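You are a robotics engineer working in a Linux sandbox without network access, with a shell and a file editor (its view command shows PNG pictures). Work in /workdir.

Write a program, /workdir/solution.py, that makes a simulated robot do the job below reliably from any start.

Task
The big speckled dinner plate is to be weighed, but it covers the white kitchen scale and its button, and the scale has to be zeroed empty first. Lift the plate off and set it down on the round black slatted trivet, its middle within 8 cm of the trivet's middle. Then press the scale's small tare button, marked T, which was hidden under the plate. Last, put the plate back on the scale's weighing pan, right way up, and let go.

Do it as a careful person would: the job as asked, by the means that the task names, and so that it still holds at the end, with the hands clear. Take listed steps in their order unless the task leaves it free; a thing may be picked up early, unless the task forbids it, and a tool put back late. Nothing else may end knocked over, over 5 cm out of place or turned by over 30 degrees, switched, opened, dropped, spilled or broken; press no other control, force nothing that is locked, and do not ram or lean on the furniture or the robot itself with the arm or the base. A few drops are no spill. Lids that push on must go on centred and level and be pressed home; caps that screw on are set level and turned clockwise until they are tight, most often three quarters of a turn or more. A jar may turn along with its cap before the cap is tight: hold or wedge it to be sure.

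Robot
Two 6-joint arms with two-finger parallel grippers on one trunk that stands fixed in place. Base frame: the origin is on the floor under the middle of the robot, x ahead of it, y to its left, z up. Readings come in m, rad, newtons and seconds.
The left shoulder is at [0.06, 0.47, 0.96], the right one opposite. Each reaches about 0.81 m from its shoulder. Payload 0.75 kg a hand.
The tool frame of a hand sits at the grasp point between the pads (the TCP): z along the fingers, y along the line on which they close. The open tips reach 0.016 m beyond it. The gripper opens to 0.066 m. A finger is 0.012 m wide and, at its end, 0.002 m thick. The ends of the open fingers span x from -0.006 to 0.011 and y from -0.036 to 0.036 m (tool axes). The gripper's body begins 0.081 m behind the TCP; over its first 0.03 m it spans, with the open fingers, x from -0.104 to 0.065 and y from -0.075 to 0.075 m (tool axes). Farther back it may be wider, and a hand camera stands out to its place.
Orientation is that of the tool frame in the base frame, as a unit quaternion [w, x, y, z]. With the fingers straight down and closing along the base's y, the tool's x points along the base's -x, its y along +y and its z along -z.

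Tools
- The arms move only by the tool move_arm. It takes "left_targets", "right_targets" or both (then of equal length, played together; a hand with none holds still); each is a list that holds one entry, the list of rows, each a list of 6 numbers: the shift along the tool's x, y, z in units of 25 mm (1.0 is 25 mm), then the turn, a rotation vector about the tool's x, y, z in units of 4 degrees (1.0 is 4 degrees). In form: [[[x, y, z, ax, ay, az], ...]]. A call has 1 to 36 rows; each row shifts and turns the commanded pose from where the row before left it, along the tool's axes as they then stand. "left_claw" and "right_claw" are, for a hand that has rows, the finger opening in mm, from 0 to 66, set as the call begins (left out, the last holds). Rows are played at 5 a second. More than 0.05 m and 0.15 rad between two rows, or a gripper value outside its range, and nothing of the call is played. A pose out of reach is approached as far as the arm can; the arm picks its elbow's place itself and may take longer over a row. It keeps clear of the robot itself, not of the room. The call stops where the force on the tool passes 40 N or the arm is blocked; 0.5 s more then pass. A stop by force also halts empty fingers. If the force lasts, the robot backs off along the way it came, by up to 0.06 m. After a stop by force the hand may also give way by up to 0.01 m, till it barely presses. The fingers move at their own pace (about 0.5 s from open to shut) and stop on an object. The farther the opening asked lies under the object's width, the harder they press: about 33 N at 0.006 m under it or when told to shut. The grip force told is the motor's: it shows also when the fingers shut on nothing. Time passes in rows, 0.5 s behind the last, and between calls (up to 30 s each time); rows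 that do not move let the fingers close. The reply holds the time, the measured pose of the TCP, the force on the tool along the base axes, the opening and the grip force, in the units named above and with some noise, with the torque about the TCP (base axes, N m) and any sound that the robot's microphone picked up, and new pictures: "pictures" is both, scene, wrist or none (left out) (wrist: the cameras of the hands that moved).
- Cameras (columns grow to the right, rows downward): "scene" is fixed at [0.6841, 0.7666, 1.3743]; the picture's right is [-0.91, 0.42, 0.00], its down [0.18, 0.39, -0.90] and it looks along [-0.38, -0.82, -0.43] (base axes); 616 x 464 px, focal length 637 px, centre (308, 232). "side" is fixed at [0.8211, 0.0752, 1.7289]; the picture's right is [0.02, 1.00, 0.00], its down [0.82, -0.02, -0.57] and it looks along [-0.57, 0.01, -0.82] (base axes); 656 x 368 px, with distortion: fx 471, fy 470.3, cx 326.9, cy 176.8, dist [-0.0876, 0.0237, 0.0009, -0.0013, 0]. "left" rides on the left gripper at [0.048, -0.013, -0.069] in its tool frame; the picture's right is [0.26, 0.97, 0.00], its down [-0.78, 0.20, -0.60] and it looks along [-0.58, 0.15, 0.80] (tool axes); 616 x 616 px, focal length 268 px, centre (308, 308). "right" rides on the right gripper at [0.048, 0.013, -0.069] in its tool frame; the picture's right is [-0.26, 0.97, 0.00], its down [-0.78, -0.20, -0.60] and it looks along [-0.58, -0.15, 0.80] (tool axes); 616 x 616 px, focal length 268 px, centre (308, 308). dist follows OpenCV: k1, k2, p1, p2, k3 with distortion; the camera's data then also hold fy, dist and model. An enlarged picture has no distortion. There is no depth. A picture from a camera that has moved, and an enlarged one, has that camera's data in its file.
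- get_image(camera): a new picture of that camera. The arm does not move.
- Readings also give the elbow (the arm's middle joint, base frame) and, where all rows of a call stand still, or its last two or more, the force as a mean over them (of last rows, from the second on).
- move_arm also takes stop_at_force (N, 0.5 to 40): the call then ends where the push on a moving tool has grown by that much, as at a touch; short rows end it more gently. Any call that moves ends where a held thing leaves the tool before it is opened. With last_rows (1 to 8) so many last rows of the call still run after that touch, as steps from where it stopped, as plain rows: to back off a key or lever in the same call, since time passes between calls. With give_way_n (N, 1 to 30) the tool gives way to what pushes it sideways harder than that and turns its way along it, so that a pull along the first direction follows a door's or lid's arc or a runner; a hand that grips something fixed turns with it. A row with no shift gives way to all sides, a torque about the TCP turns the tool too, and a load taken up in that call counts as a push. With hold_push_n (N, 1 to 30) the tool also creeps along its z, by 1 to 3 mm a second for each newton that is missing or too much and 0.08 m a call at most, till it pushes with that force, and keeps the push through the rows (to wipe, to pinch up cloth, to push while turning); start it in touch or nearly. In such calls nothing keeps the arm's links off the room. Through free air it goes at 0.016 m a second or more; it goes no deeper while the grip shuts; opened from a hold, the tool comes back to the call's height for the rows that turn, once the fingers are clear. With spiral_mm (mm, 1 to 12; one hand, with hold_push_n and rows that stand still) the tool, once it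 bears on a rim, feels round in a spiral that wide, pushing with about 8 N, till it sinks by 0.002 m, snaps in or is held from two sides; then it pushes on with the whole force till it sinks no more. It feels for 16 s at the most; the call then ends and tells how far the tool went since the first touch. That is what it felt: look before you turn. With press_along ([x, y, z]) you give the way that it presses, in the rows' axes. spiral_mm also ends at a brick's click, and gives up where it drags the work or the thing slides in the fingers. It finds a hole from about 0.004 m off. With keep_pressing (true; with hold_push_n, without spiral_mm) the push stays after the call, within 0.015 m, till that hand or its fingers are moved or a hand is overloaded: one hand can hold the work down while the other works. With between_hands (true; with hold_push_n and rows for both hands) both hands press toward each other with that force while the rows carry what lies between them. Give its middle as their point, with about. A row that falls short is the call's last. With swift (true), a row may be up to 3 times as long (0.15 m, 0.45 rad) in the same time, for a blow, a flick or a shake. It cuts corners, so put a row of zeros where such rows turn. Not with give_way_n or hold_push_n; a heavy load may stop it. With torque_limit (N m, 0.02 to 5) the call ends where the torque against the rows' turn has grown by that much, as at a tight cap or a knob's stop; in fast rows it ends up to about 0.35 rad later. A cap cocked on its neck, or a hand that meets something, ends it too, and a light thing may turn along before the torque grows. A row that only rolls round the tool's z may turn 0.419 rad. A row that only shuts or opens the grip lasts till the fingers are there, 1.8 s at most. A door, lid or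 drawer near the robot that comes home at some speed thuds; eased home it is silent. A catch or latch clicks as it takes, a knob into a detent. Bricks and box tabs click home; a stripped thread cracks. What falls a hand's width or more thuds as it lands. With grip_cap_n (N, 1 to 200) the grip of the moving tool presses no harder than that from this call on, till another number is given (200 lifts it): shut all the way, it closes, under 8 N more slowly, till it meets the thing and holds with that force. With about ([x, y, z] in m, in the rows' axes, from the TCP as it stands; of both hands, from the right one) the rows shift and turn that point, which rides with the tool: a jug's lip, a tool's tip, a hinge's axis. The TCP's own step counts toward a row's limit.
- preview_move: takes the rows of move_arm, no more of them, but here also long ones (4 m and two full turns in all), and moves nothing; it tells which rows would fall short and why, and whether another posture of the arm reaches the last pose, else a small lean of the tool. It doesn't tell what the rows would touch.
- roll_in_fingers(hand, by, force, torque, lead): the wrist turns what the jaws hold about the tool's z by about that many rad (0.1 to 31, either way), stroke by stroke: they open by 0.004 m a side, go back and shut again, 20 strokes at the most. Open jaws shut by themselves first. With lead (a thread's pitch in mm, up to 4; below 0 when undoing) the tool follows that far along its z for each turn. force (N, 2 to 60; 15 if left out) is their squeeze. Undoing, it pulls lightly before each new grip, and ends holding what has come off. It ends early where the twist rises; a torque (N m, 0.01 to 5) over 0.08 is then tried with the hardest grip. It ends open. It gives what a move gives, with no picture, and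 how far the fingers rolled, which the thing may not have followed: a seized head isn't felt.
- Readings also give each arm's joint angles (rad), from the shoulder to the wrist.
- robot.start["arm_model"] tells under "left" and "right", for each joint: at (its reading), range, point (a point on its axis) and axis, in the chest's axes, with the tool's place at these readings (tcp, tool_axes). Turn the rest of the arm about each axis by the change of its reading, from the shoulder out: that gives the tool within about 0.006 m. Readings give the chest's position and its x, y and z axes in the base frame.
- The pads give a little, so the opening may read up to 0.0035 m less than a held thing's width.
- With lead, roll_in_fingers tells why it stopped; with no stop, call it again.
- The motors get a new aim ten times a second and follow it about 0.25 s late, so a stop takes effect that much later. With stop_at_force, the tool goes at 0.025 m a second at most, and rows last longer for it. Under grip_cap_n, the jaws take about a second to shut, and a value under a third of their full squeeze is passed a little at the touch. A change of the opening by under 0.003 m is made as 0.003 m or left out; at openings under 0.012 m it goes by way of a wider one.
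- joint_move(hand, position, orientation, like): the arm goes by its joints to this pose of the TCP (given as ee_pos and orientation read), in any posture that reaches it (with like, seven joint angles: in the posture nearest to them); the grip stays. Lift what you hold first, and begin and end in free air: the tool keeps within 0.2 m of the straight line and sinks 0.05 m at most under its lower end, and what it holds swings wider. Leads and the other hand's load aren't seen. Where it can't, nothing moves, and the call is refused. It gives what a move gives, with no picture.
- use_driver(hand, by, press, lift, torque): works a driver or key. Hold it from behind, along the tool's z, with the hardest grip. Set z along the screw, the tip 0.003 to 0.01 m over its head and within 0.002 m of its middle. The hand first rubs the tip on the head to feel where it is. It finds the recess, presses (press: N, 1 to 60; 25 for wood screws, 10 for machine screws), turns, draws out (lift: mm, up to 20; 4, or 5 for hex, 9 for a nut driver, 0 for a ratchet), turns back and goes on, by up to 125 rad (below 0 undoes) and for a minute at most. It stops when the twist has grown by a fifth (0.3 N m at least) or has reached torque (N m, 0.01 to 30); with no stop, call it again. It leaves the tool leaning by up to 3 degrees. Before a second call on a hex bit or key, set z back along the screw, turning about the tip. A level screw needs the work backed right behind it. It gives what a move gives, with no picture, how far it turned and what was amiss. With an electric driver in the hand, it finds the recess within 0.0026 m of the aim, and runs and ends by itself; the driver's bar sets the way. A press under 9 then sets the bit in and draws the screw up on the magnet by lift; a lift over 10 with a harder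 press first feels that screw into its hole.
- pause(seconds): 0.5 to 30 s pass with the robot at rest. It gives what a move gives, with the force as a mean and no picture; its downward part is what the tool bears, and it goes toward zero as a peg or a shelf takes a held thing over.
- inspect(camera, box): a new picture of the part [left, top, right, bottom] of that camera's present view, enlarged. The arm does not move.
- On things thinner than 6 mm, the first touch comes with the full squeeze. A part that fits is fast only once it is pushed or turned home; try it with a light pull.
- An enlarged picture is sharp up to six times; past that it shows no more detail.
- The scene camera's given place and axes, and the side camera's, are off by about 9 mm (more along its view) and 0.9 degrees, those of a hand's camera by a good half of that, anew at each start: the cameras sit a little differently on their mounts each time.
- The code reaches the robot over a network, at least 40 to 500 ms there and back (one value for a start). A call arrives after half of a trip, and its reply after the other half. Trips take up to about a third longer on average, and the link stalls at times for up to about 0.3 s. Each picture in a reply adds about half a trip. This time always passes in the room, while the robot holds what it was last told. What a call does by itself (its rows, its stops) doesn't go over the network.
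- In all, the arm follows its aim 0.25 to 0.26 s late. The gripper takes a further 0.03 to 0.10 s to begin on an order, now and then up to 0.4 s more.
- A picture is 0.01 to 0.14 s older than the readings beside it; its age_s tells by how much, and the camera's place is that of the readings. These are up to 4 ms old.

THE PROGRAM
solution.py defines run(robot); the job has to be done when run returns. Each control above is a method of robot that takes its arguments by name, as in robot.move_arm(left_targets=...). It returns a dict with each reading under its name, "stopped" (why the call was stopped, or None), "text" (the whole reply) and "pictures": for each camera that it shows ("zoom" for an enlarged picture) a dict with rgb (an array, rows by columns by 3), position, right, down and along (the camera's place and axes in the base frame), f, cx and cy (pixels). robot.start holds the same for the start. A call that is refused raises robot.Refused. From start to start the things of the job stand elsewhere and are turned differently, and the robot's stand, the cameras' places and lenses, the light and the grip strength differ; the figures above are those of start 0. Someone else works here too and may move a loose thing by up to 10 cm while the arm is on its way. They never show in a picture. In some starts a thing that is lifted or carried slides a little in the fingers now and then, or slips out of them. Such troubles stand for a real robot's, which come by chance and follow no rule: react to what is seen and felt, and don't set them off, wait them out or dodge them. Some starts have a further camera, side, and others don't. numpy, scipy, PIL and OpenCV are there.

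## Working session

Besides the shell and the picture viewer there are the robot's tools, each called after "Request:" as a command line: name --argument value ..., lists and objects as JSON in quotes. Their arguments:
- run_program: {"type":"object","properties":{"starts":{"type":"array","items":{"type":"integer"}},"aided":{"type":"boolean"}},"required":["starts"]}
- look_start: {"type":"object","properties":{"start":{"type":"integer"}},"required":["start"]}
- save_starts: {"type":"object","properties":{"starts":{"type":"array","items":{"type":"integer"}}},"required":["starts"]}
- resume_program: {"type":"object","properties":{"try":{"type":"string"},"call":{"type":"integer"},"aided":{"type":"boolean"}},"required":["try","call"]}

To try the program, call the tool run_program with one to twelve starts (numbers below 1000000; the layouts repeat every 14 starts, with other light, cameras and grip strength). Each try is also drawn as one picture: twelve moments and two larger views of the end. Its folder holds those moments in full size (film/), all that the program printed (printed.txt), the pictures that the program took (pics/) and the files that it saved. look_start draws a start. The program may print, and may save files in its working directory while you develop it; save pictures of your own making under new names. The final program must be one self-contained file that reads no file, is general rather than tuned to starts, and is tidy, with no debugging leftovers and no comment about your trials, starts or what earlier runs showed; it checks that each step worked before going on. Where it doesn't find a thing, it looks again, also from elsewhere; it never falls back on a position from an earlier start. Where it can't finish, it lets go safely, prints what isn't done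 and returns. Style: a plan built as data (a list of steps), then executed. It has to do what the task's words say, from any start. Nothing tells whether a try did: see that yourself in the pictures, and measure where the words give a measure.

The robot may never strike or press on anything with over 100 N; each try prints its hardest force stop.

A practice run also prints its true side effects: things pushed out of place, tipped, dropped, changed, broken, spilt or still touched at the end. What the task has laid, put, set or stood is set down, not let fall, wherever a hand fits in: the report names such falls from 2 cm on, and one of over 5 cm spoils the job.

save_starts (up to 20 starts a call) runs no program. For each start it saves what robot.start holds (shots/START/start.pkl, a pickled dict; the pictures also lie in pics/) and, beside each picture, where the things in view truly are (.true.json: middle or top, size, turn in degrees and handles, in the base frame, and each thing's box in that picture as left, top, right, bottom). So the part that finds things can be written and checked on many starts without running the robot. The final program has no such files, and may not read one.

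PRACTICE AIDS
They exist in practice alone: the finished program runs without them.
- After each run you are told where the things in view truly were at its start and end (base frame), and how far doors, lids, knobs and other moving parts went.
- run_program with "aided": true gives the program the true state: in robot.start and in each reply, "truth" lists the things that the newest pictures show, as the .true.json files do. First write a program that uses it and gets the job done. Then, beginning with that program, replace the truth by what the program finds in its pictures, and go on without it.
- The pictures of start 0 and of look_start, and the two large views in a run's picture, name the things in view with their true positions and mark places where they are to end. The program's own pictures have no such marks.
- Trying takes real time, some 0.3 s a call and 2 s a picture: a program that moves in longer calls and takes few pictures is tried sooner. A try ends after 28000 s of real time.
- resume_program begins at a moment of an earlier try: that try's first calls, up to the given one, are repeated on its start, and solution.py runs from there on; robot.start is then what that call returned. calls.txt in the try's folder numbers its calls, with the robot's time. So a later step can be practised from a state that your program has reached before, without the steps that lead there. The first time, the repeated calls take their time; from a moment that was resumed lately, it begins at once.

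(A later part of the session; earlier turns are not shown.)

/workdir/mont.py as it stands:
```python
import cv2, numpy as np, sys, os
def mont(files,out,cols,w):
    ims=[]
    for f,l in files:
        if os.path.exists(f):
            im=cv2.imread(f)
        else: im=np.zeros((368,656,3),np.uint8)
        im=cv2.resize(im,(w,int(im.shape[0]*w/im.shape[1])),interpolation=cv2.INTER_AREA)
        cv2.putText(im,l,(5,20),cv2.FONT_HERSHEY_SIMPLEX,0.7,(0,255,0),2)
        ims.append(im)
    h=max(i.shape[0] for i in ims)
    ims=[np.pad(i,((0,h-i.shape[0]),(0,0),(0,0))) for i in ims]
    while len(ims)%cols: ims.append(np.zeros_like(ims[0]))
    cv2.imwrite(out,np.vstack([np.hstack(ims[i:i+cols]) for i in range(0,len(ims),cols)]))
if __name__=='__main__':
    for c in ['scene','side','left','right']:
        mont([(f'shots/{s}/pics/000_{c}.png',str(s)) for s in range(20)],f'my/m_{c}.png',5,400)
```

View /workdir/my/m_scene.png

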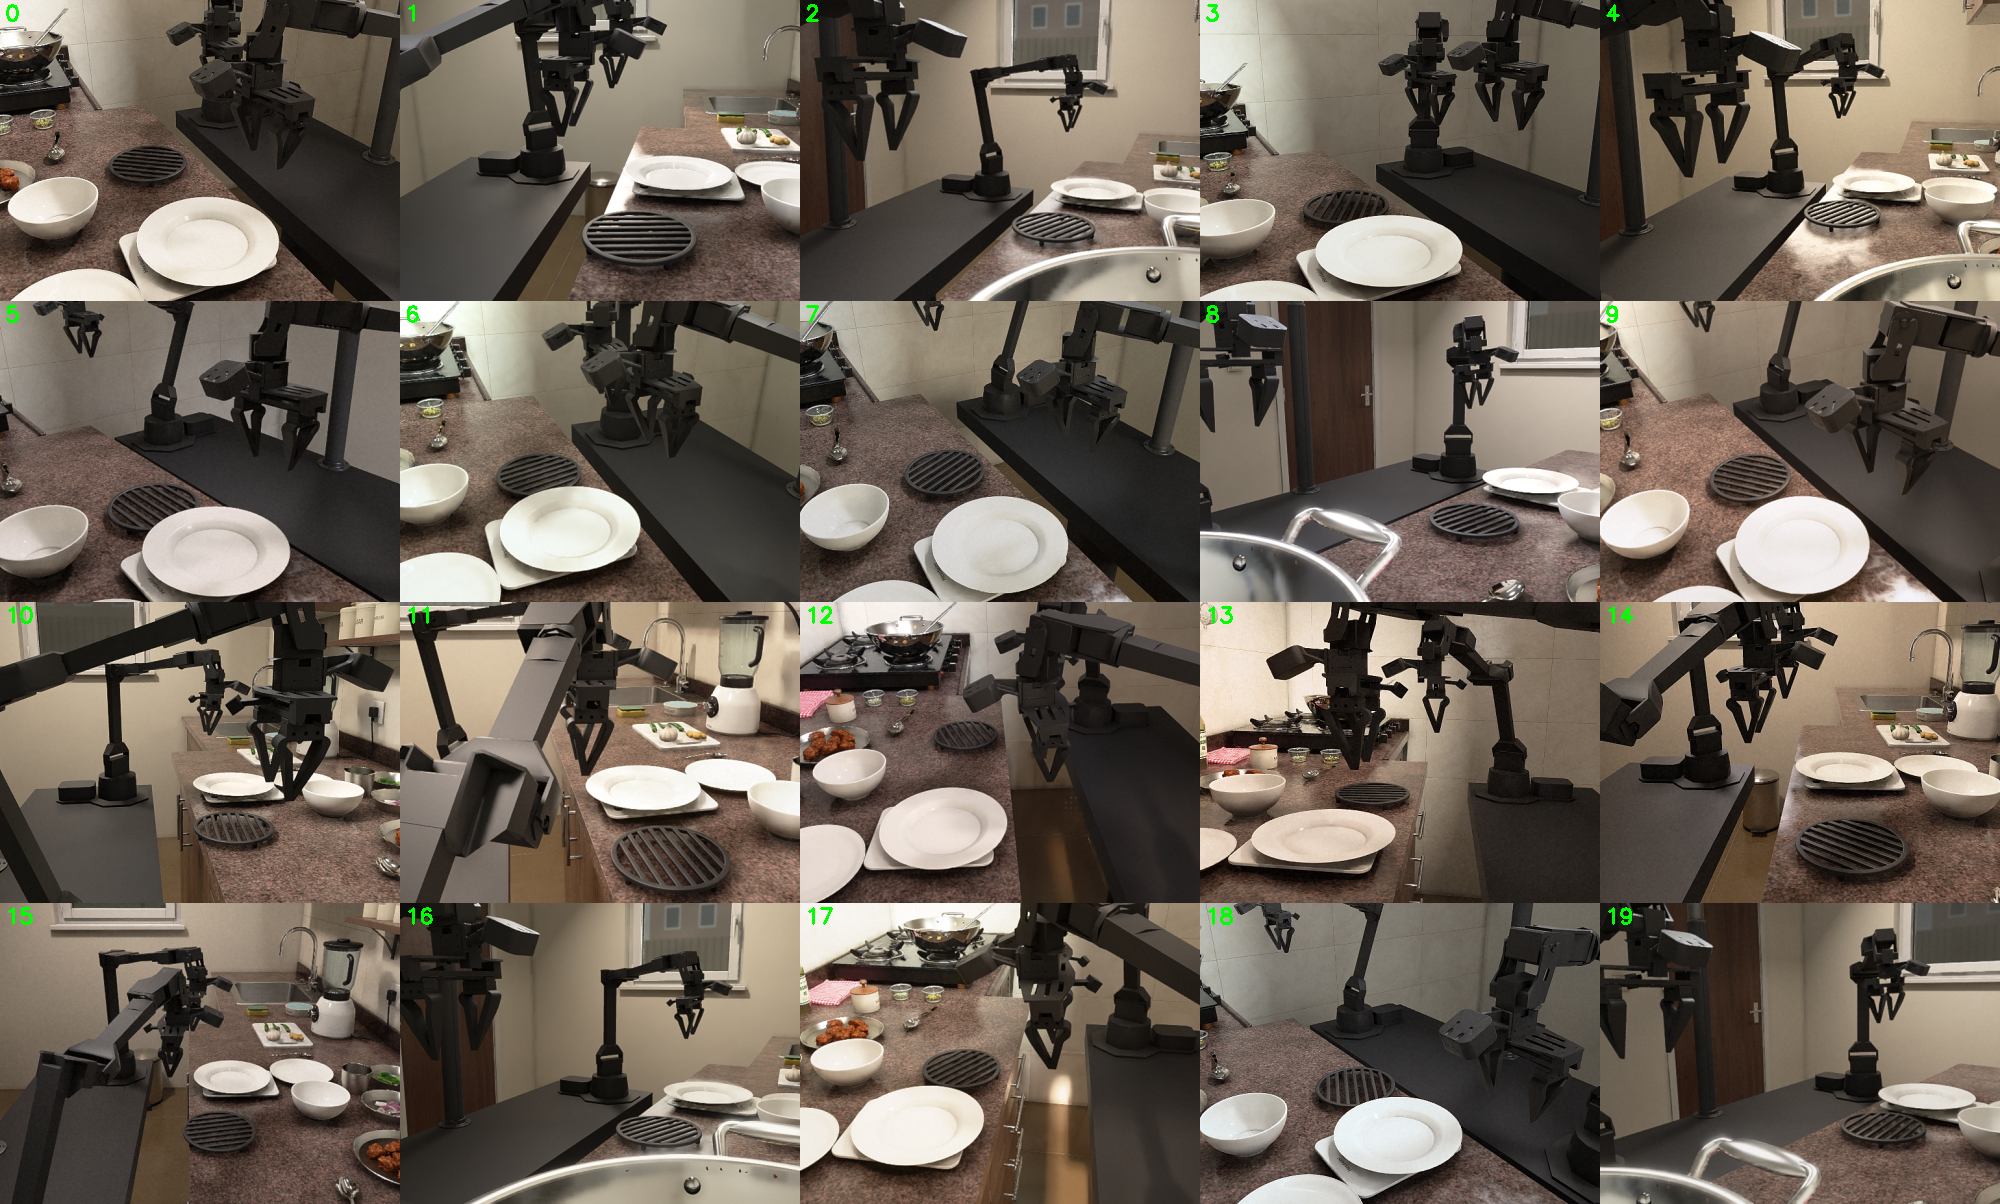

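View /workdir/my/m_left.png

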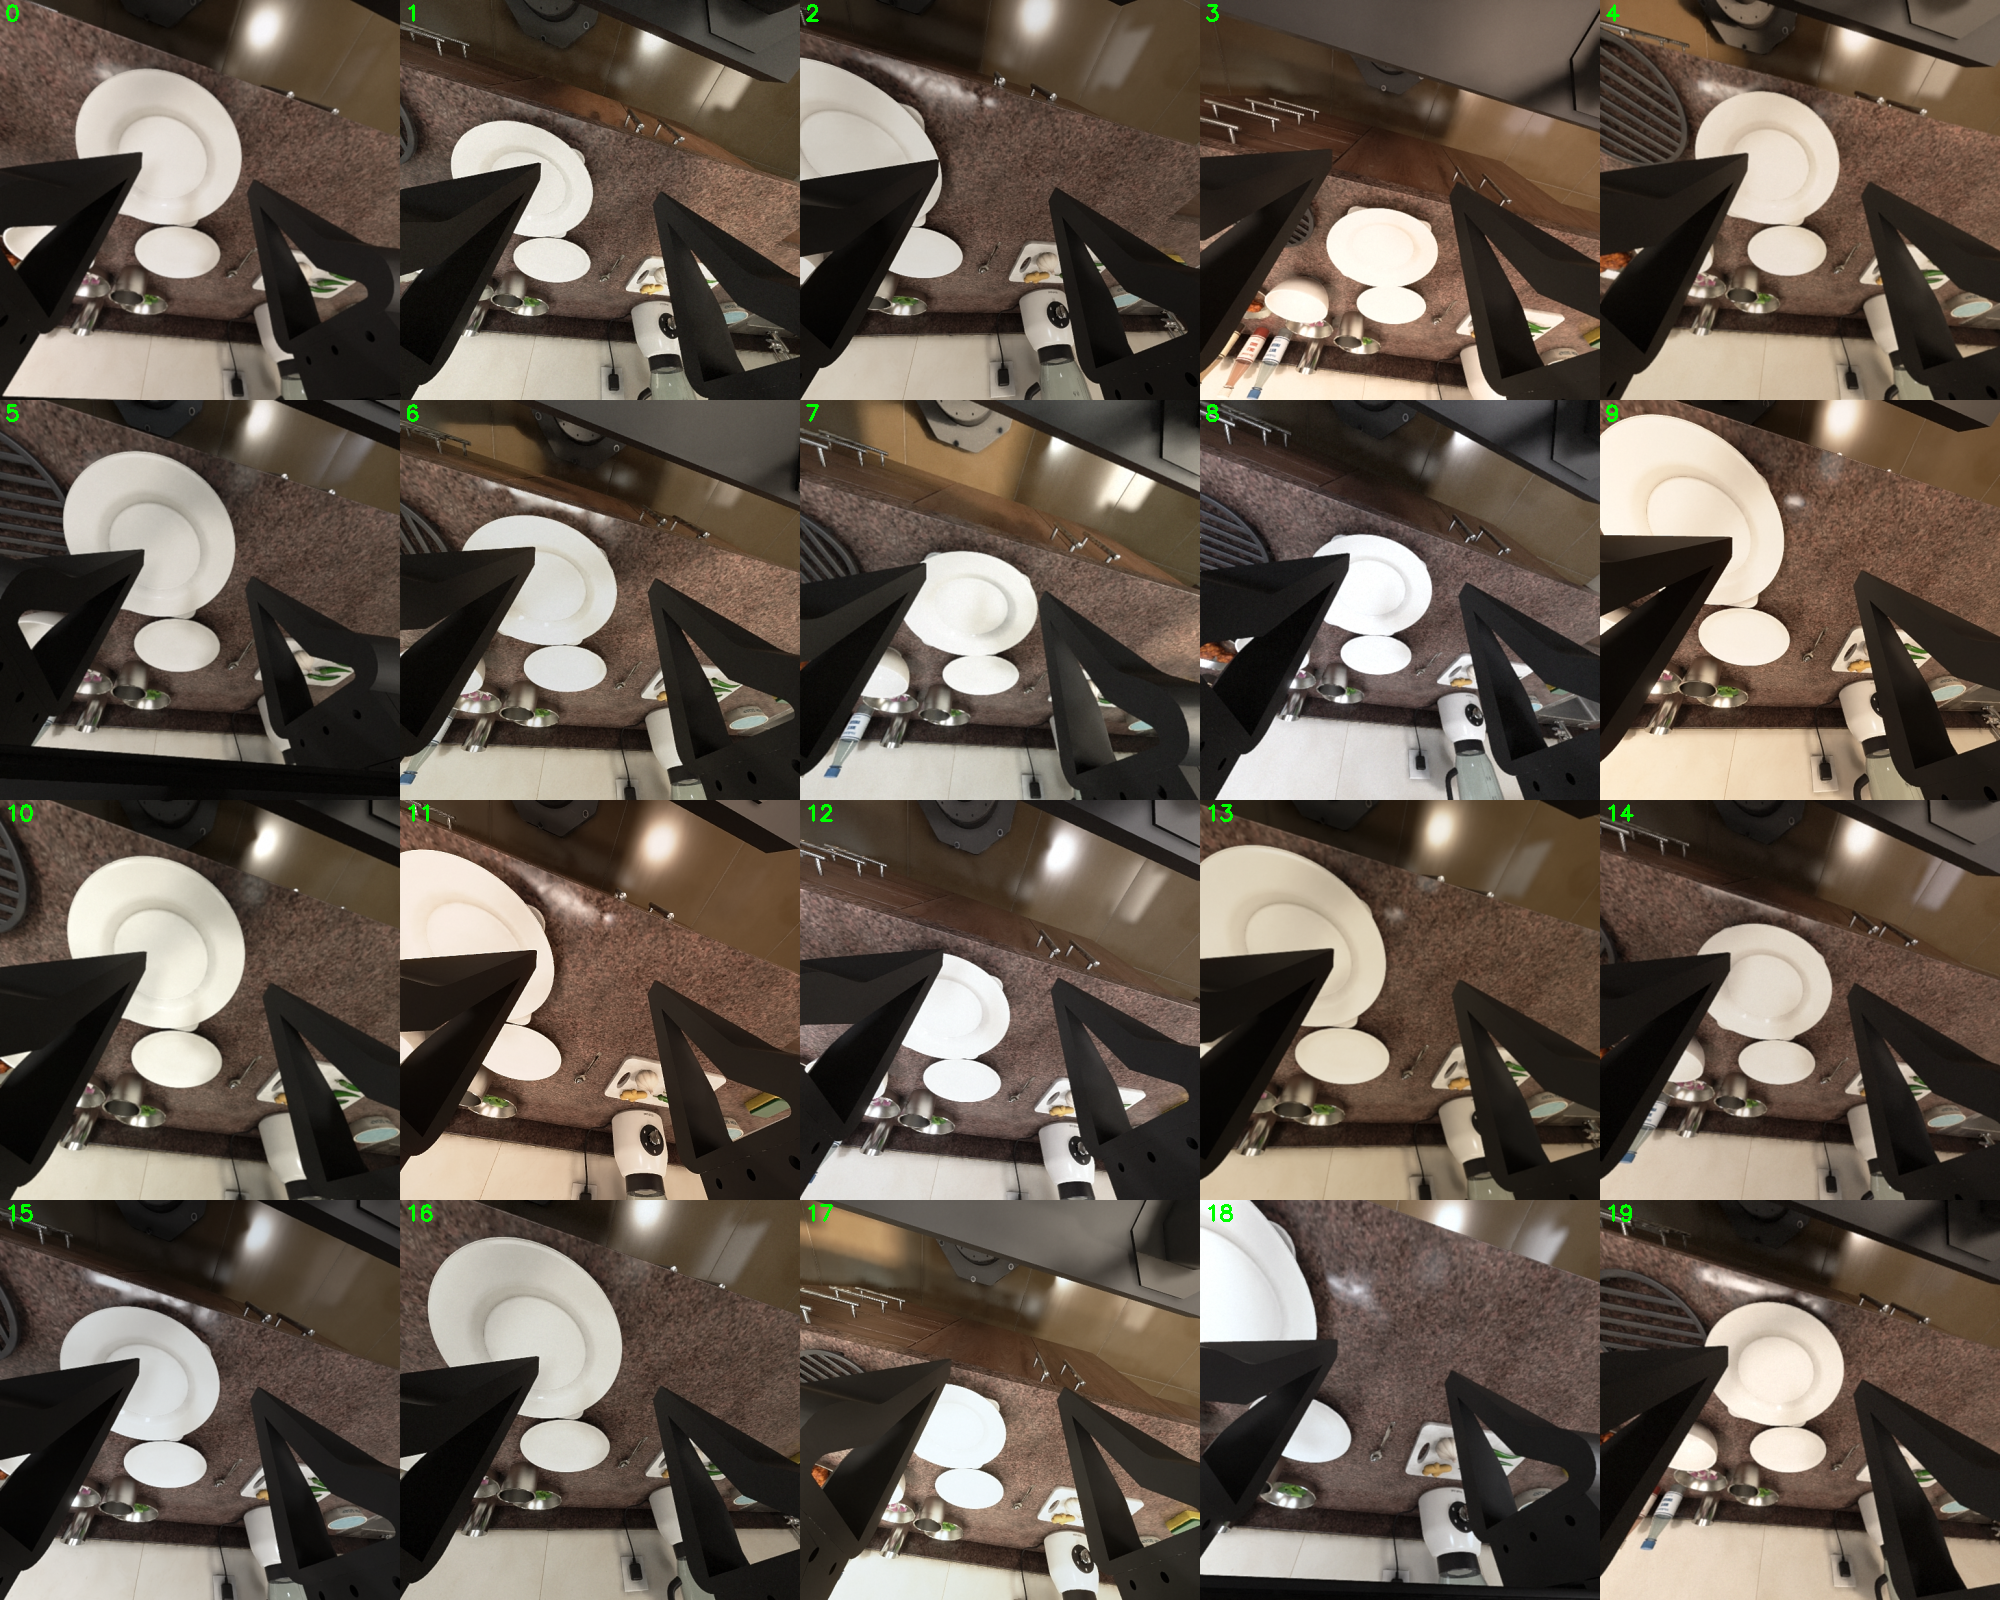

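View /workdir/my/m_side.png

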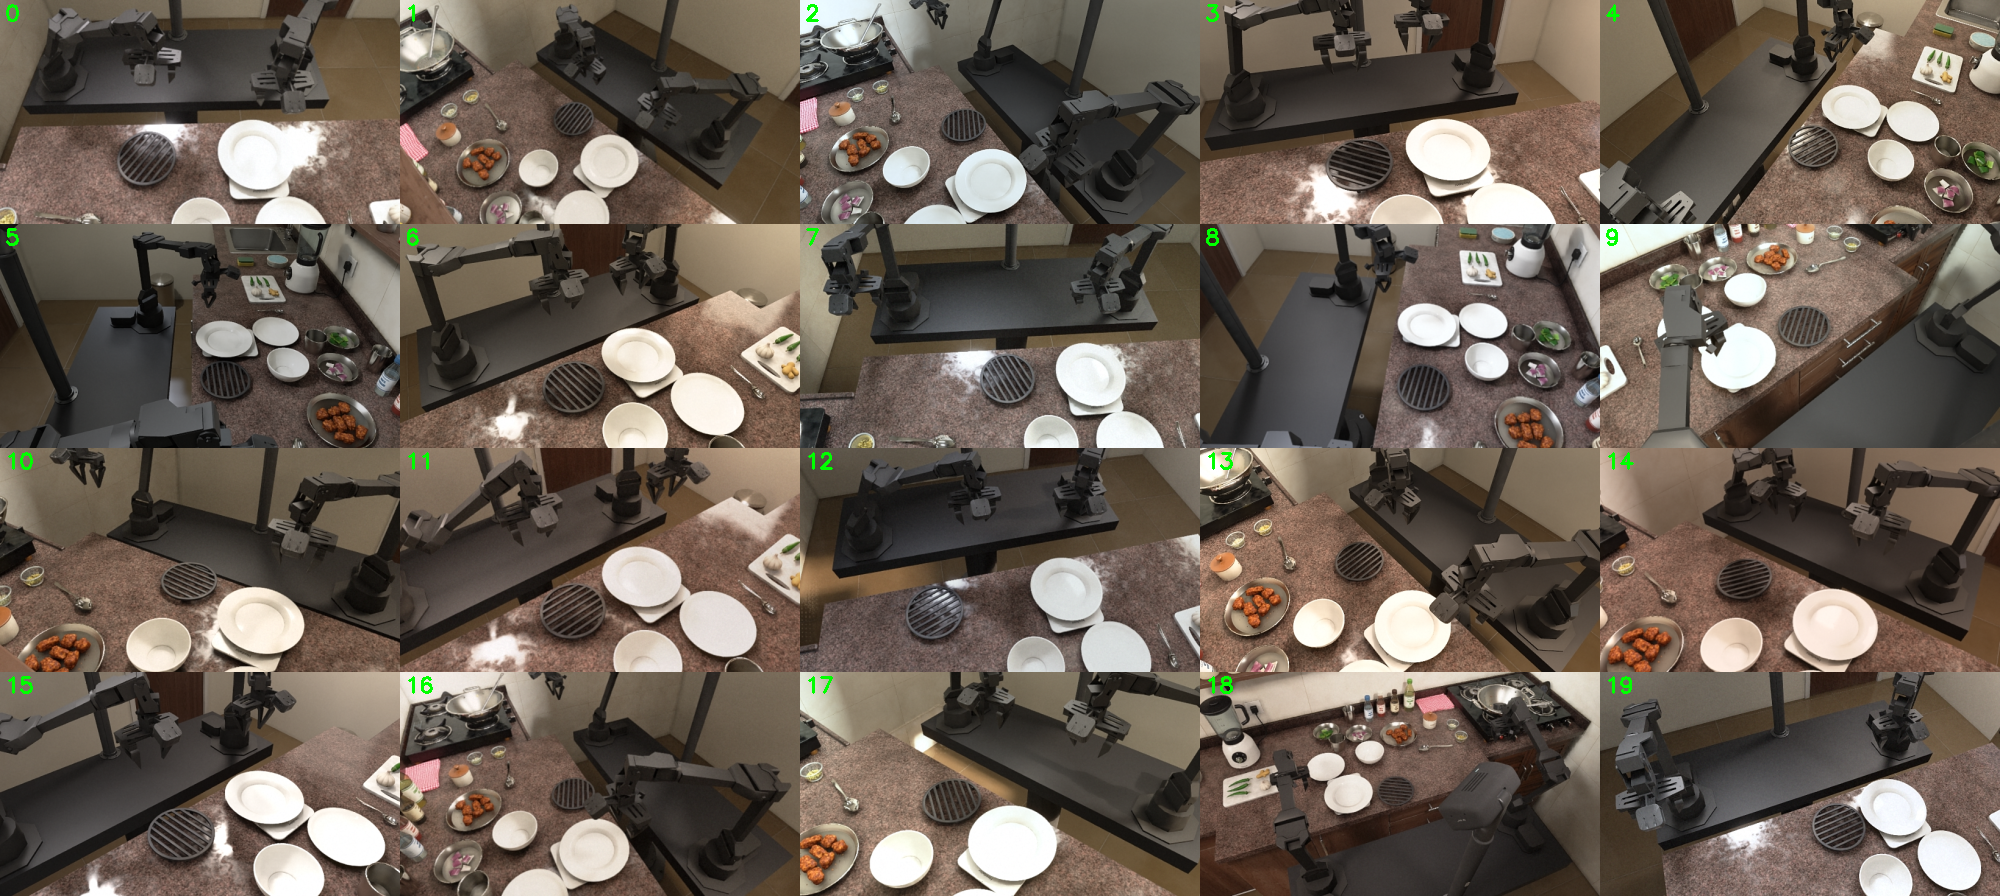

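View /workdir/shots/1/pics/000_scene.png

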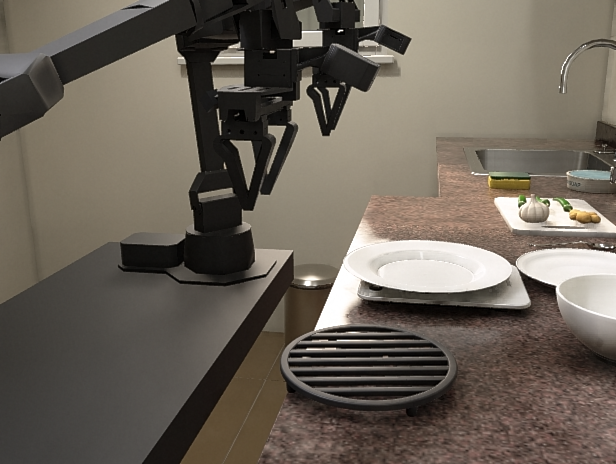

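```bash
cd /workdir; cat > kin.py <<'E'
import numpy as np
from scipy.spatial.transform import Rotation as Rot
from scipy.optimize import least_squares
class Kin:
    def __init__(s, model, chest=(0,0,0.96)):
        s.at=np.array(model['at']); s.range=np.array(model['range']); s.pt=np.array(model['point'])+chest
        s.ax=np.array(model['axis']); s.tcp=np.array(model['tcp'])+chest
        s.R=Rot.from_matrix(np.array(model['tool_axes']).T).as_matrix()
    def fk(s,q,all=False):
        R=np.eye(3); t=np.zeros(3); pts=[]
        for i in range(7):
            pts.append(R@s.pt[i]+t)
            n=np.linalg.norm(s.ax[i])
            if n==0: continue
            Ri=Rot.from_rotvec(s.ax[i]/n*(q[i]-s.at[i])).as_matrix()
            t=t+R@(s.pt[i]-Ri@s.pt[i]); R=R@Ri
        if all: return R@s.tcp+t,R@s.R,pts
        return R@s.tcp+t,R@s.R
    def ik(s,p,R,q0):
        idx=[0,1,3,4,5,6]
        def res(x):
            q=np.zeros(7); q[idx]=x
            pp,RR=s.fk(q)
            return np.r_[pp-p,0.2*Rot.from_matrix(RR@R.T).as_rotvec()]
        lo,hi=s.range[idx].T
        r=least_squares(res,np.clip(np.array(q0)[idx],lo+1e-3,hi-1e-3),bounds=(lo,hi))
        q=np.zeros(7); q[idx]=r.x
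        return q,np.linalg.norm(r.fun)
def side_R(yaw,pitch,yup):
    z=np.array([np.cos(yaw)*np.cos(pitch),np.sin(yaw)*np.cos(pitch),-np.sin(pitch)])
    x=np.array([-np.sin(yaw),np.cos(yaw),0])*(1 if yup else -1)
    return np.c_[x,np.cross(z,x),z]
if __name__=='__main__':
    import pickle
    np.set_printoptions(precision=2,suppress=True,linewidth=200)
    d=pickle.load(open('shots/0/start.pkl','rb'))
    K=Kin(d['arm_model']['left'])
    for name,c in [('plate0',(0.449,0.255)),('plate4',(0.399,0.255)),('plate6',(0.399,0.055)),('plate3',(0.499,0.155)),('triv4',(0.356,0.033)),('triv6',(0.395,-0.168)),('triv12',(0.48,-0.214)),('triv0',(0.446,-0.076))]:
        for yaw in (0,-15,-30,-45):
            out=[]
            for yup in (1,0):
                R=side_R(np.radians(yaw),np.radians(20),yup)
                p=np.r_[np.array(c)-0.1*np.array([np.cos(np.radians(yaw)),np.sin(np.radians(yaw))]),0.943]
                best=[]
                for q0 in ([0.8,0,0,0.8,0.8,-0.8,0.8],[0.8,0,0,0.8,0.8,-0.8,-2.3],[0.8,0,0,0.8,-2.3,0.8,-2.3],[0.8,0,0,0.8,-2.3,0.8,0.8],[0.8,0,0,0.8,-0.8,-0.8,-0.8],[0.8,0,0,0.8,-0.8,-0.8,2.3]):
                    q,e=K.ik(p,R,q0)
                    if e<1e-3 and not any(np.allclose(q,b,atol=0.01) for b in best): best.append(q)
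                out.append(str([b[[0,1,3,4,5,6]].round(2).tolist() for b in best]))
            print(name,yaw,*out)
E
python3 kin.py
```

```text
plate0 0 [[1.13, 0.03, 2.51, 1.41, -1.04, -2.21], [1.13, 0.03, 2.51, -1.73, 1.04, 0.93]] [[1.13, 0.03, 2.51, 1.41, -1.04, 0.93], [1.13, 0.03, 2.51, -1.73, 1.04, -2.21]]
plate0 -15 [[0.9, -0.13, 2.71, 0.89, -0.81, -2.03], [0.9, -0.13, 2.71, -2.25, 0.81, 1.11]] [[0.9, -0.13, 2.71, 0.89, -0.81, 1.12], [0.9, -0.13, 2.71, -2.26, 0.81, -2.03]]
plate0 -30 [[0.47, -0.2, 2.79, 3.05, 0.67, 1.62], [0.47, -0.2, 2.79, -0.08, -0.66, -1.53]] [[0.47, -0.2, 2.79, -0.08, -0.67, 1.62]]
plate0 -45 [[0.06, -0.11, 2.69, 2.16, 0.84, 2.06], [0.06, -0.11, 2.69, -0.98, -0.84, -1.08]] [[0.06, -0.11, 2.69, 2.15, 0.84, -1.08], [0.06, -0.11, 2.69, -0.99, -0.84, 2.06]]
plate4 0 [[1.34, -0.02, 2.57, 1.58, -1.15, -2.2], [1.34, -0.02, 2.57, -1.56, 1.15, 0.94]] [[1.34, -0.02, 2.57, 1.58, -1.15, 0.94], [1.34, -0.02, 2.57, -1.56, 1.15, -2.2]]
plate4 -15 [[1.16, -0.21, 2.8, 1.17, -0.93, -2.12], [1.16, -0.21, 2.8, -1.98, 0.93, 1.03]] [[1.16, -0.21, 2.8, 1.16, -0.93, 1.03], [1.16, -0.21, 2.8, -1.98, 0.93, -2.11]]
plate4 -30 [[0.67, -0.36, 2.92, 0.23, -0.65, -1.71], [0.67, -0.36, 2.92, -2.91, 0.65, 1.44]] [[0.67, -0.36, 2.92, 0.23, -0.65, 1.44], [0.67, -0.36, 2.92, -2.92, 0.65, -1.7]]
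plate4 -45 [[0.08, -0.27, 2.85, 2.18, 0.83, 2.05], [0.09, -0.28, 2.85, -0.96, -0.83, -1.09]] [[0.08, -0.27, 2.85, 2.18, 0.83, -1.09], [0.09, -0.27, 2.85, -0.96, -0.83, 2.05]]
plate6 0 [[1.45, 0.46, 1.8, 1.77, -1.26, -2.51], [1.45, 0.46, 1.8, -1.37, 1.26, 0.64]] [[1.45, 0.46, 1.8, 1.77, -1.26, 0.64], [1.45, 0.46, 1.8, -1.37, 1.26, -2.51]]
plate6 -15 [[1.39, 0.29, 2.11, 1.5, -1.02, -2.38], [1.39, 0.29, 2.11, -1.64, 1.02, 0.76]] [[1.39, 0.29, 2.11, 1.5, -1.02, 0.76], [1.39, 0.29, 2.11, -1.64, 1.02, -2.38]]
plate6 -30 [[1.25, 0.14, 2.34, 1.07, -0.79, -2.18], [1.25, 0.14, 2.34, -2.07, 0.8, 0.96]] [[1.25, 0.14, 2.34, 1.06, -0.79, 0.96], [1.25, 0.14, 2.34, -2.08, 0.79, -2.18]]
plate6 -45 [[1.0, 0.06, 2.46, 0.35, -0.63, -1.79], [1.0, 0.06, 2.46, -2.79, 0.63, 1.36]] [[1.0, 0.06, 2.46, 0.35, -0.63, 1.36], [1.0, 0.06, 2.46, -2.79, 0.63, -1.78]]
plate3 0 [[1.12, 0.29, 2.09, 1.5, -1.02, -2.39], [1.12, 0.29, 2.09, -1.64, 1.02, 0.76]] [[1.12, 0.29, 2.09, 1.5, -1.01, 0.76], [1.12, 0.29, 2.09, -1.65, 1.01, -2.38]]
plate3 -15 [[0.98, 0.15, 2.32, 1.06, -0.79, -2.18], [0.98, 0.15, 2.32, -2.08, 0.79, 0.96]] [[0.98, 0.15, 2.32, 1.06, -0.79, 0.96], [0.98, 0.15, 2.32, -2.08, 0.79, -2.18]]
plate3 -30 [[0.73, 0.07, 2.45, 0.35, -0.62, -1.78], [0.73, 0.07, 2.45, -2.8, 0.62, 1.36]] [[0.73, 0.07, 2.45, 0.34, -0.62, 1.36], [0.73, 0.07, 2.45, -2.8, 0.62, -1.78]]
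plate3 -45 [[0.44, 0.08, 2.43, 2.59, 0.65, 1.9], [0.44, 0.08, 2.43, -0.55, -0.65, -1.24]] [[0.44, 0.08, 2.43, 2.59, 0.65, -1.24], [0.44, 0.08, 2.43, -0.55, -0.65, 1.9]]
triv4 0 [[1.55, 0.51, 1.71, 1.84, -1.35, -2.53], [1.55, 0.51, 1.71, -1.3, 1.35, 0.62]] [[1.55, 0.51, 1.71, 1.84, -1.35, 0.62], [1.55, 0.51, 1.71, -1.3, 1.35, -2.53]]
triv4 -15 [[1.52, 0.33, 2.04, 1.61, -1.11, -2.41], [1.52, 0.33, 2.04, -1.53, 1.11, 0.73]] [[1.52, 0.33, 2.04, 1.61, -1.11, 0.73], [1.52, 0.33, 2.04, -1.53, 1.11, -2.41]]
triv4 -30 [[1.41, 0.17, 2.3, 1.24, -0.88, -2.25], [1.41, 0.17, 2.3, -1.9, 0.88, 0.89]] [[1.41, 0.17, 2.3, 1.24, -0.88, 0.89], [1.41, 0.17, 2.3, -1.9, 0.88, -2.25]]
triv4 -45 [[1.19, 0.06, 2.46, 0.64, -0.68, -1.95], [1.19, 0.06, 2.46, -2.5, 0.68, 1.19]] [[1.19, 0.06, 2.46, 0.63, -0.68, 1.2], [1.19, 0.06, 2.46, -2.51, 0.68, -1.94]]
triv6 0 [] []
triv6 -15 [[1.47, 0.94, 0.9, 1.84, -1.15, -3.0], [1.47, 0.94, 0.9, -1.3, 1.15, 0.14]] [[1.47, 0.94, 0.9, 1.84, -1.15, 0.14], [1.47, 0.94, 0.9, -1.3, 1.15, -3.0]]
triv6 -30 [[1.4, 0.69, 1.37, 1.59, -0.81, -2.79], [1.4, 0.69, 1.37, -1.55, 0.81, 0.35]] [[1.4, 0.69, 1.37, 1.59, -0.8, 0.35], [1.4, 0.69, 1.37, -1.55, 0.81, -2.79]]
triv6 -45 [[1.28, 0.55, 1.63, 1.16, -0.51, -2.49], [1.28, 0.55, 1.63, -1.99, 0.51, 0.65]] [[1.28, 0.55, 1.63, 1.15, -0.51, 0.65], [1.28, 0.55, 1.63, -1.99, 0.51, -2.49]]
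triv12 0 [] []
triv12 -15 [] []
triv12 -30 [[1.26, 0.94, 0.9, -1.34, 0.71, 0.0]] [[1.26, 0.94, 0.9, 1.8, -0.71, 0.0]]
triv12 -45 [[1.15, 0.78, 1.21, 1.45, -0.34, -2.88], [1.15, 0.78, 1.21, -1.7, 0.34, 0.26]] [[1.15, 0.78, 1.21, 1.45, -0.34, 0.26], [1.15, 0.78, 1.21, -1.7, 0.34, -2.88]]
triv0 0 [[1.39, 0.88, 1.0, 1.86, -1.3, -2.9], [1.39, 0.88, 1.0, -1.28, 1.3, 0.24]] [[1.39, 0.88, 1.0, 1.86, -1.3, 0.24], [1.39, 0.88, 1.0, -1.28, 1.3, -2.9]]
triv0 -15 [[1.35, 0.64, 1.47, 1.65, -0.99, -2.71], [1.35, 0.64, 1.47, -1.49, 0.99, 0.43]] [[1.35, 0.64, 1.47, 1.65, -0.98, 0.43], [1.35, 0.64, 1.47, -1.49, 0.98, -2.71]]
triv0 -30 [[1.24, 0.48, 1.77, 1.3, -0.7, -2.5], [1.24, 0.48, 1.77, -1.85, 0.7, 0.64]] [[1.24, 0.48, 1.77, 1.29, -0.7, 0.65], [1.24, 0.48, 1.77, -1.85, 0.7, -2.5]]
triv0 -45 [[1.08, 0.39, 1.93, 0.65, -0.47, -2.06], [1.08, 0.39, 1.93, -2.49, 0.47, 1.08]] [[1.08, 0.39, 1.93, 0.65, -0.47, 1.08], [1.08, 0.39, 1.93, -2.5, 0.47, -2.06]]
```

```bash
cd /workdir; cat > devlib.py <<'E'
import numpy as np, cv2, pickle
from scipy.spatial.transform import Rotation as Rot
np.set_printoptions(precision=4,suppress=True,linewidth=200)
def q2R(q): return Rot.from_quat([q[1],q[2],q[3],q[0]]).as_matrix()
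def R2q(R):
    x,y,z,w=Rot.from_matrix(R).as_quat(); return [float(w),float(x),float(y),float(z)]
def side_R(yaw,pitch,yup=False):
    yaw,pitch=np.radians([yaw,pitch])
    z=np.array([np.cos(yaw)*np.cos(pitch),np.sin(yaw)*np.cos(pitch),-np.sin(pitch)])
    x=np.array([-np.sin(yaw),np.cos(yaw),0])*(1 if yup else -1)
    return np.c_[x,np.cross(z,x),z]
def rows_to(p0,R0,p1,R1,step=0.025,turn=0.1):
    rv=Rot.from_matrix(R0.T@R1).as_rotvec(); d=np.array(p1)-p0
    n=int(max(1,np.ceil(np.linalg.norm(d)/step),np.ceil(np.linalg.norm(rv)/turn)))
    rows=[];R=R0.copy()
    for i in range(n):
        rows.append([*(R.T@d/n/0.025),*(np.degrees(rv)/n/4)]); R=R@Rot.from_rotvec(rv/n).as_matrix()
    return [[float(v) for v in r] for r in rows]
class Dev:
    def __init__(s,robot):
        s.r=robot; s.last=robot.start; s.log=[]
        s.cmd={h:(np.array(robot.start[h+'_ee_pos']),q2R(robot.start[h+'_orientation'])) for h in('left','right')}
    def pose(s,h): return np.array(s.last[h+'_ee_pos']),q2R(s.last[h+'_orientation'])
    def show(s,tag,r,h):
        s.last=r; p,R=s.pose(h); cp,cR=s.cmd[h]
        print(f"{tag} t={r['clock']} p={p} dp(mm)={np.round((p-cp)*1000,1)} drot={np.round(np.degrees(Rot.from_matrix(R@cR.T).as_rotvec()),1)} F={r[h+'_ft_force']} T={r[h+'_ft_torque']} w={r[h+'_grip_width']} gf={r[h+'_grip_force']} q={r[h+'_joint angles']} stop={r['stopped']}")
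        s.log.append((tag,r))
    def jm(s,h,p,R,like=None,tag='jm'):
        kw={'like':like} if like is not None else {}
        r=s.r.joint_move(hand=h,position=[float(v) for v in p],orientation=R2q(R),**kw)
        s.cmd[h]=(np.array(p,float),R); s.show(tag,r,h); return r
    def go(s,h,p,R=None,claw=None,step=0.025,turn=0.1,hold=0,tag='go',**kw):
        p0,R0=s.cmd[h]; R=R0 if R is None else R
        rows=rows_to(p0,R0,p,R,step,turn)+[[0]*6]*hold
        if claw is not None: kw[h+'_claw']=claw
        r=s.r.move_arm(**{h+'_targets':[rows]},**kw)
        s.cmd[h]=(np.array(p,float),R); s.show(tag,r,h); return r
    def truth(s,name,r=None):
        for t in (r or s.r.start).get('truth',[]):
            if t['name']==name and 'centre' in t: return t
    def save(s):
        pickle.dump(s.log,open('log.pkl','wb'))
E
cat > exp.py <<'E'
def run(robot):
    D=Dev(robot)
    print(robot.start.keys())
    print(robot.start.get('truth'))
    c=np.array(D.truth('dinner plate')['centre'])
    r=robot.inspect(camera='scene',box=[335,215,545,325]); print(r['text'], {k:v for k,v in r['pictures']['zoom'].items() if k!='rgb'})
    D.go('left',D.cmd['left'][0]); print(D.last['text'])
    D.go('left',D.cmd['left'][0],hold=3)
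    D.go('left',D.cmd['left'][0],hold=3)
    yaw=-20
    R=side_R(yaw,20)
    u=np.array([np.cos(np.radians(yaw)),np.sin(np.radians(yaw)),0])
    p=c-0.19*u; p[2]=1.08
    D.jm('left',p,R,like=[1.0,0,0,2.4,1,-0.8,1.0]); print(D.last['text'])
    D.go('left',p,hold=2,pictures='both')
    D.go('left',p,hold=2)
    p[2]=0.99
    D.go('left',p,hold=2,pictures='both')
    p[2]=0.965
    D.go('left',p,hold=2,pictures='both'); print(D.last['text'])
    D.go('left',p,claw=30,hold=2,pictures='wrist')
    D.go('left',p,claw=0,hold=2,pictures='wrist')
    r=robot.inspect(camera='scene',box=[230,170,440,330])
    D.save()
E
cat devlib.py exp.py > solution.py
```

```text
(no output)
```

Request:
run_program --starts '[1]' --aided true

```text
start 1: the program ran to its end; ended at 20 s after 12 calls; force stops 0; side effects: none; picture: runs/002_start1/film.png
truly, at the start (base frame, m): dinner plate middle [0.449, 0.205, 0.939], turned -90.0 degrees; trivet top [0.394, -0.056, 0.928], turned 11.0 degrees; kitchen scale tare button middle [0.385, 0.15, 0.929], slid to -0.0 (shut 0.0, open 0.002); kitchen scale pan top [0.489, 0.205, 0.928], turned -90.0 degrees; trivet middle [0.394, -0.056, 0.919], turned 11.0 degrees; kitchen scale middle [0.471, 0.205, 0.919], turned -90.0 degrees; sauce bowl middle [0.665, 0.035, 0.944], turned -90.0 degrees; serving plate middle [0.68, 0.275, 0.92], turned -90.0 degrees
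truly, at the end (base frame, m): dinner plate middle [0.449, 0.205, 0.939], turned -90.0 degrees; trivet top [0.394, -0.056, 0.928], turned 11.0 degrees; kitchen scale tare button middle [0.385, 0.15, 0.929], slid to -0.0 (shut 0.0, open 0.002); kitchen scale pan top [0.489, 0.205, 0.928], turned -90.0 degrees; trivet middle [0.394, -0.056, 0.919], turned 11.0 degrees; kitchen scale middle [0.471, 0.205, 0.919], turned -90.0 degrees; serving plate middle [0.68, 0.275, 0.92], turned -90.0 degrees; sauce bowl middle [0.665, 0.035, 0.944], turned -90.0 degrees
truly, parts that move: kitchen scale tare button slides from 0 (shut) to 2 (open) mm: -0 at the start, -0 to -0 on the way, -0 at the end
0.024, 0.6109, 1.2292]
right_ee_pos: [0.286, -0.0487, 1.1003]
right_orientation: [-0.002, -0.001, 1.0, -0.006]
right_ft_force: [-0.2, -0.8, 0.1]
right_ft_torque: [-0.03, 0.07, 0.03]
right_grip_width: 0.066
right_grip_force: 0.1
right_joint angles: [1.079, 0.524, 0.0, 0.672, -0.002, 1.96, 1.077]
right_elbow: [0.155, -0.2918, 1.1899]
chest position: [-0.0001, -0.0001, 0.9599]
chest axes: [[1.0, 0.0, 0.0], [0.0, 1.0, 0.0], [0.0, 0.0, 1.0]]
go t=10.2 p=[0.2707 0.2684 1.0746] dp(mm)=[ 0.2 -1.6 -5.4] drot=[ 0.6  0.5 -0. ] F=[4.0, -7.8, -0.2] T=[-0.07, -0.06, -0.22] w=0.066 gf=0.1 q=[1.323, -0.695, 0.0, 2.545, 1.819, -0.923, 0.075] stop=None
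go t=11.9 p=[0.2707 0.2686 1.0744] dp(mm)=[ 0.2 -1.4 -5.6] drot=[ 0.6  0.5 -0. ] F=[2.4, -7.8, -0.4] T=[-0.05, -0.09, -0.2] w=0.066 gf=0.1 q=[1.323, -0.695, 0.0, 2.545, 1.82, -0.923, 0.075] stop=None
go t=13.8 p=[0.2698 0.2704 0.9901] dp(mm)=[-0.7  0.4  0.1] drot=[-0.2  0.4  0.1] F=[2.2, 0.1, 6.9] T=[-0.04, 0.23, -0.13] w=0.066 gf=0.0 q=[1.325, -0.497, 0.0, 2.765, 1.48, -0.892, 0.623] stop=None
go t=15.8 p=[0.2697 0.2706 0.9651] dp(mm)=[-0.8  0.6  0.1] drot=[-0.1  0.6 -0. ] F=[2.8, -1.1, 7.7] T=[0.02, 0.38, -0.21] w=0.066 gf=0.0 q=[1.325, -0.389, 0.0, 2.81, 1.36, -0.915, 0.817] stop=None
clock: 15.8
left_ee_pos: [0.2697, 0.2706, 0.9651]
left_orientation: [0.325, -0.472, 0.672, -0.468]
left_ft_force: [2.8, -1.1, 7.7]
left_mean force: [3.02, 0.08, 6.87]
left_ft_torque: [0.02, 0.38, -0.21]
left_grip_width: 0.066
left_grip_force: 0.0
left_joint angles: [1.325, -0.389, 0.0, 2.81, 1.36, -0.915, 0.817]
left_elbow: [0.046, 0.5271, 1.2601]
right_ee_pos: [0.2859, -0.0486, 1.1002]
right_orientation: [-0.002, -0.001, 1.0, -0.006]
right_ft_force: [0.5, -0.7, 0.1]
right_mean force: [-0.69, -0.7, -0.23]
right_ft_torque: [0.0, 0.07, 0.01]
right_grip_width: 0.066
right_grip_force: 0.0
right_joint angles: [1.08, 0.524, 0.0, 0.672, -0.002, 1.96, 1.077]
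right_elbow: [0.155, -0.2918, 1.1899]
left joints allow a turn about the tool's z of: [3.84, -2.094]
chest position: [-0.0001, -0.0001, 0.9599]
chest axes: [[1.0, 0.0, 0.0], [0.0, 1.0, 0.0], [0.0, 0.0, 1.0]]
go t=17.6 p=[0.2695 0.2706 0.9638] dp(mm)=[-1.   0.6 -1.2] drot=[-0.2  0.4  0.1] F=[2.3, 2.7, 5.6] T=[-0.01, 0.29, -0.27] w=0.03 gf=0.1 q=[1.328, -0.382, 0.0, 2.812, 1.358, -0.92, 0.826] stop=None
go t=19.4 p=[0.2702 0.2701 0.9642] dp(mm)=[-0.3  0.1 -0.8] drot=[ 0.1  0.2 -0.2] F=[1.4, -2.8, 1.3] T=[0.02, -0.13, 0.04] w=0.0 gf=26.0 q=[1.321, -0.382, 0.0, 2.813, 1.344, -0.916, 0.826] stop=None
```

```bash
cd /workdir; ls -R runs/002_start1; grep -v '^\(left_\|right_\|chest\|clock\)' runs/002_start1/printed.txt | cut -c1-330; cat runs/002_start1/calls.txt | cut -c1-200
```

```text
runs/002_start1:
calls.txt
film
film.png
log.pkl
pics
printed.txt
solution.py

runs/002_start1/film:
00_0s.png
01_0s.png
02_9s.png
03_9s.png
04_10s.png
05_10s.png
06_14s.png
07_14s.png
08_16s.png
09_16s.png
10_20s.png
11_20s.png

runs/002_start1/pics:
000_left.json
000_left.png
000_right.json
000_right.png
000_scene.json
000_scene.png
000_side.json
000_side.png
001_zoom.json
001_zoom.png
007_left.json
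007_left.png
007_scene.json
007_scene.png
009_left.json
009_left.png
009_scene.json
009_scene.png
010_left.json
010_left.png
010_scene.json
010_scene.png
011_left.json
011_left.png
012_left.json
012_left.png
013_zoom.json
013_zoom.png
dict_keys(['stopped', 'text', 'clock', 'left_ee_pos', 'left_orientation', 'left_ft_force', 'left_ft_torque', 'left_grip_width', 'left_grip_force', 'left_joint angles', 'left_elbow', 'right_ee_pos', 'right_orientation', 'right_ft_force', 'right_ft_torque', 'right_grip_width', 'right_grip_force', 'right_joint angles', 'right_elbow
[{'name': 'dinner plate', 'centre': [0.449, 0.205, 0.939], 'size': [0.23, 0.226, 0.021], 'yaw': -90.0, 'tilt': 0, 'foot_top_z': [0.928, 0.949]}, {'name': 'trivet', 'top': [0.394, -0.056, 0.928], 'size': [0.122, 0.122], 'yaw': 11.0}, {'name': 'kitchen scale tare button', 'centre': [0.385, 0.15, 0.929], 'handles': [[0.385, 0.15, 0
2.93 times; it has an f, cx and cy of its own {'position': array([ 0.4369, -0.6351,  1.2256]), 'right': array([0.984 , 0.1781, 0.    ]), 'down': array([ 0.0453, -0.2505, -0.9671]), 'along': array([-0.1722,  0.9516, -0.2546]), 'f': 1869.7, 'cx': -79.2, 'cy': 120.5, 'age_s': 0.089}
go t=1.4 p=[0.3019 0.2902 1.1327] dp(mm)=[-0.2  0.1 -0.1] drot=[0.  0.1 0. ] F=[1.4, -0.6, 2.1] T=[-0.1, -0.09, -0.02] w=0.066 gf=0.1 q=[0.641, -0.161, 0.0, 1.506, 0.0, 1.806, 0.637] stop=None
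left joints allow a turn about the tool's z of: [3.665, -2.269]
go t=3.0 p=[0.3019 0.2902 1.1326] dp(mm)=[-0.2  0.1 -0.2] drot=[0.  0.1 0. ] F=[1.2, 0.2, 2.3] T=[-0.07, -0.1, 0.0] w=0.066 gf=0.1 q=[0.641, -0.161, 0.0, 1.506, 0.0, 1.806, 0.637] stop=None
go t=4.7 p=[0.3018 0.2902 1.1325] dp(mm)=[-0.3  0.1 -0.3] drot=[0.  0.1 0. ] F=[1.4, -0.4, 1.3] T=[-0.04, -0.12, -0.01] w=0.066 gf=0.1 q=[0.641, -0.161, 0.0, 1.506, 0.0, 1.806, 0.637] stop=None
jm t=8.7 p=[0.2711 0.2676 1.076 ] dp(mm)=[ 0.6 -2.4 -4. ] drot=[ 0.5  0.3 -0.1] F=[6.3, -9.7, 3.2] T=[-0.06, -0.03, -0.39] w=0.066 gf=0.0 q=[1.323, -0.691, 0.0, 2.545, 1.808, -0.923, 0.084] stop=None
go t=10.2 p=[0.2707 0.2684 1.0746] dp(mm)=[ 0.2 -1.6 -5.4] drot=[ 0.6  0.5 -0. ] F=[4.0, -7.8, -0.2] T=[-0.07, -0.06, -0.22] w=0.066 gf=0.1 q=[1.323, -0.695, 0.0, 2.545, 1.819, -0.923, 0.075] stop=None
go t=11.9 p=[0.2707 0.2686 1.0744] dp(mm)=[ 0.2 -1.4 -5.6] drot=[ 0.6  0.5 -0. ] F=[2.4, -7.8, -0.4] T=[-0.05, -0.09, -0.2] w=0.066 gf=0.1 q=[1.323, -0.695, 0.0, 2.545, 1.82, -0.923, 0.075] stop=None
go t=13.8 p=[0.2698 0.2704 0.9901] dp(mm)=[-0.7  0.4  0.1] drot=[-0.2  0.4  0.1] F=[2.2, 0.1, 6.9] T=[-0.04, 0.23, -0.13] w=0.066 gf=0.0 q=[1.325, -0.497, 0.0, 2.765, 1.48, -0.892, 0.623] stop=None
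go t=15.8 p=[0.2697 0.2706 0.9651] dp(mm)=[-0.8  0.6  0.1] drot=[-0.1  0.6 -0. ] F=[2.8, -1.1, 7.7] T=[0.02, 0.38, -0.21] w=0.066 gf=0.0 q=[1.325, -0.389, 0.0, 2.81, 1.36, -0.915, 0.817] stop=None
left joints allow a turn about the tool's z of: [3.84, -2.094]
go t=17.6 p=[0.2695 0.2706 0.9638] dp(mm)=[-1.   0.6 -1.2] drot=[-0.2  0.4  0.1] F=[2.3, 2.7, 5.6] T=[-0.01, 0.29, -0.27] w=0.03 gf=0.1 q=[1.328, -0.382, 0.0, 2.812, 1.358, -0.92, 0.826] stop=None
go t=19.4 p=[0.2702 0.2701 0.9642] dp(mm)=[-0.3  0.1 -0.8] drot=[ 0.1  0.2 -0.2] F=[1.4, -2.8, 1.3] T=[0.02, -0.13, 0.04] w=0.0 gf=26.0 q=[1.321, -0.382, 0.0, 2.813, 1.344, -0.916, 0.826] stop=None
1 0.3 s inspect
2 1.4 s move_arm
3 3.0 s move_arm
4 4.7 s move_arm
5 8.7 s joint_move
6 10.2 s move_arm
7 11.9 s move_arm
8 13.8 s move_arm
9 15.8 s move_arm
10 17.6 s move_arm
11 19.4 s move_arm
12 20.0 s inspect
```

```bash
cd /workdir; cat > m.py <<'E'
import sys,os
from mont import mont
# usage: m.py out cols w files...
mont([(f,os.path.basename(f)[:-4]) for f in sys.argv[4:]],sys.argv[1],int(sys.argv[2]),int(sys.argv[3]))
E
P=runs/002_start1/pics; python3 m.py my/a.png 3 616 $P/007_left.png $P/009_left.png $P/010_left.png $P/012_left.png $P/001_zoom.png $P/010_scene.png
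```

```text
(no output)
```

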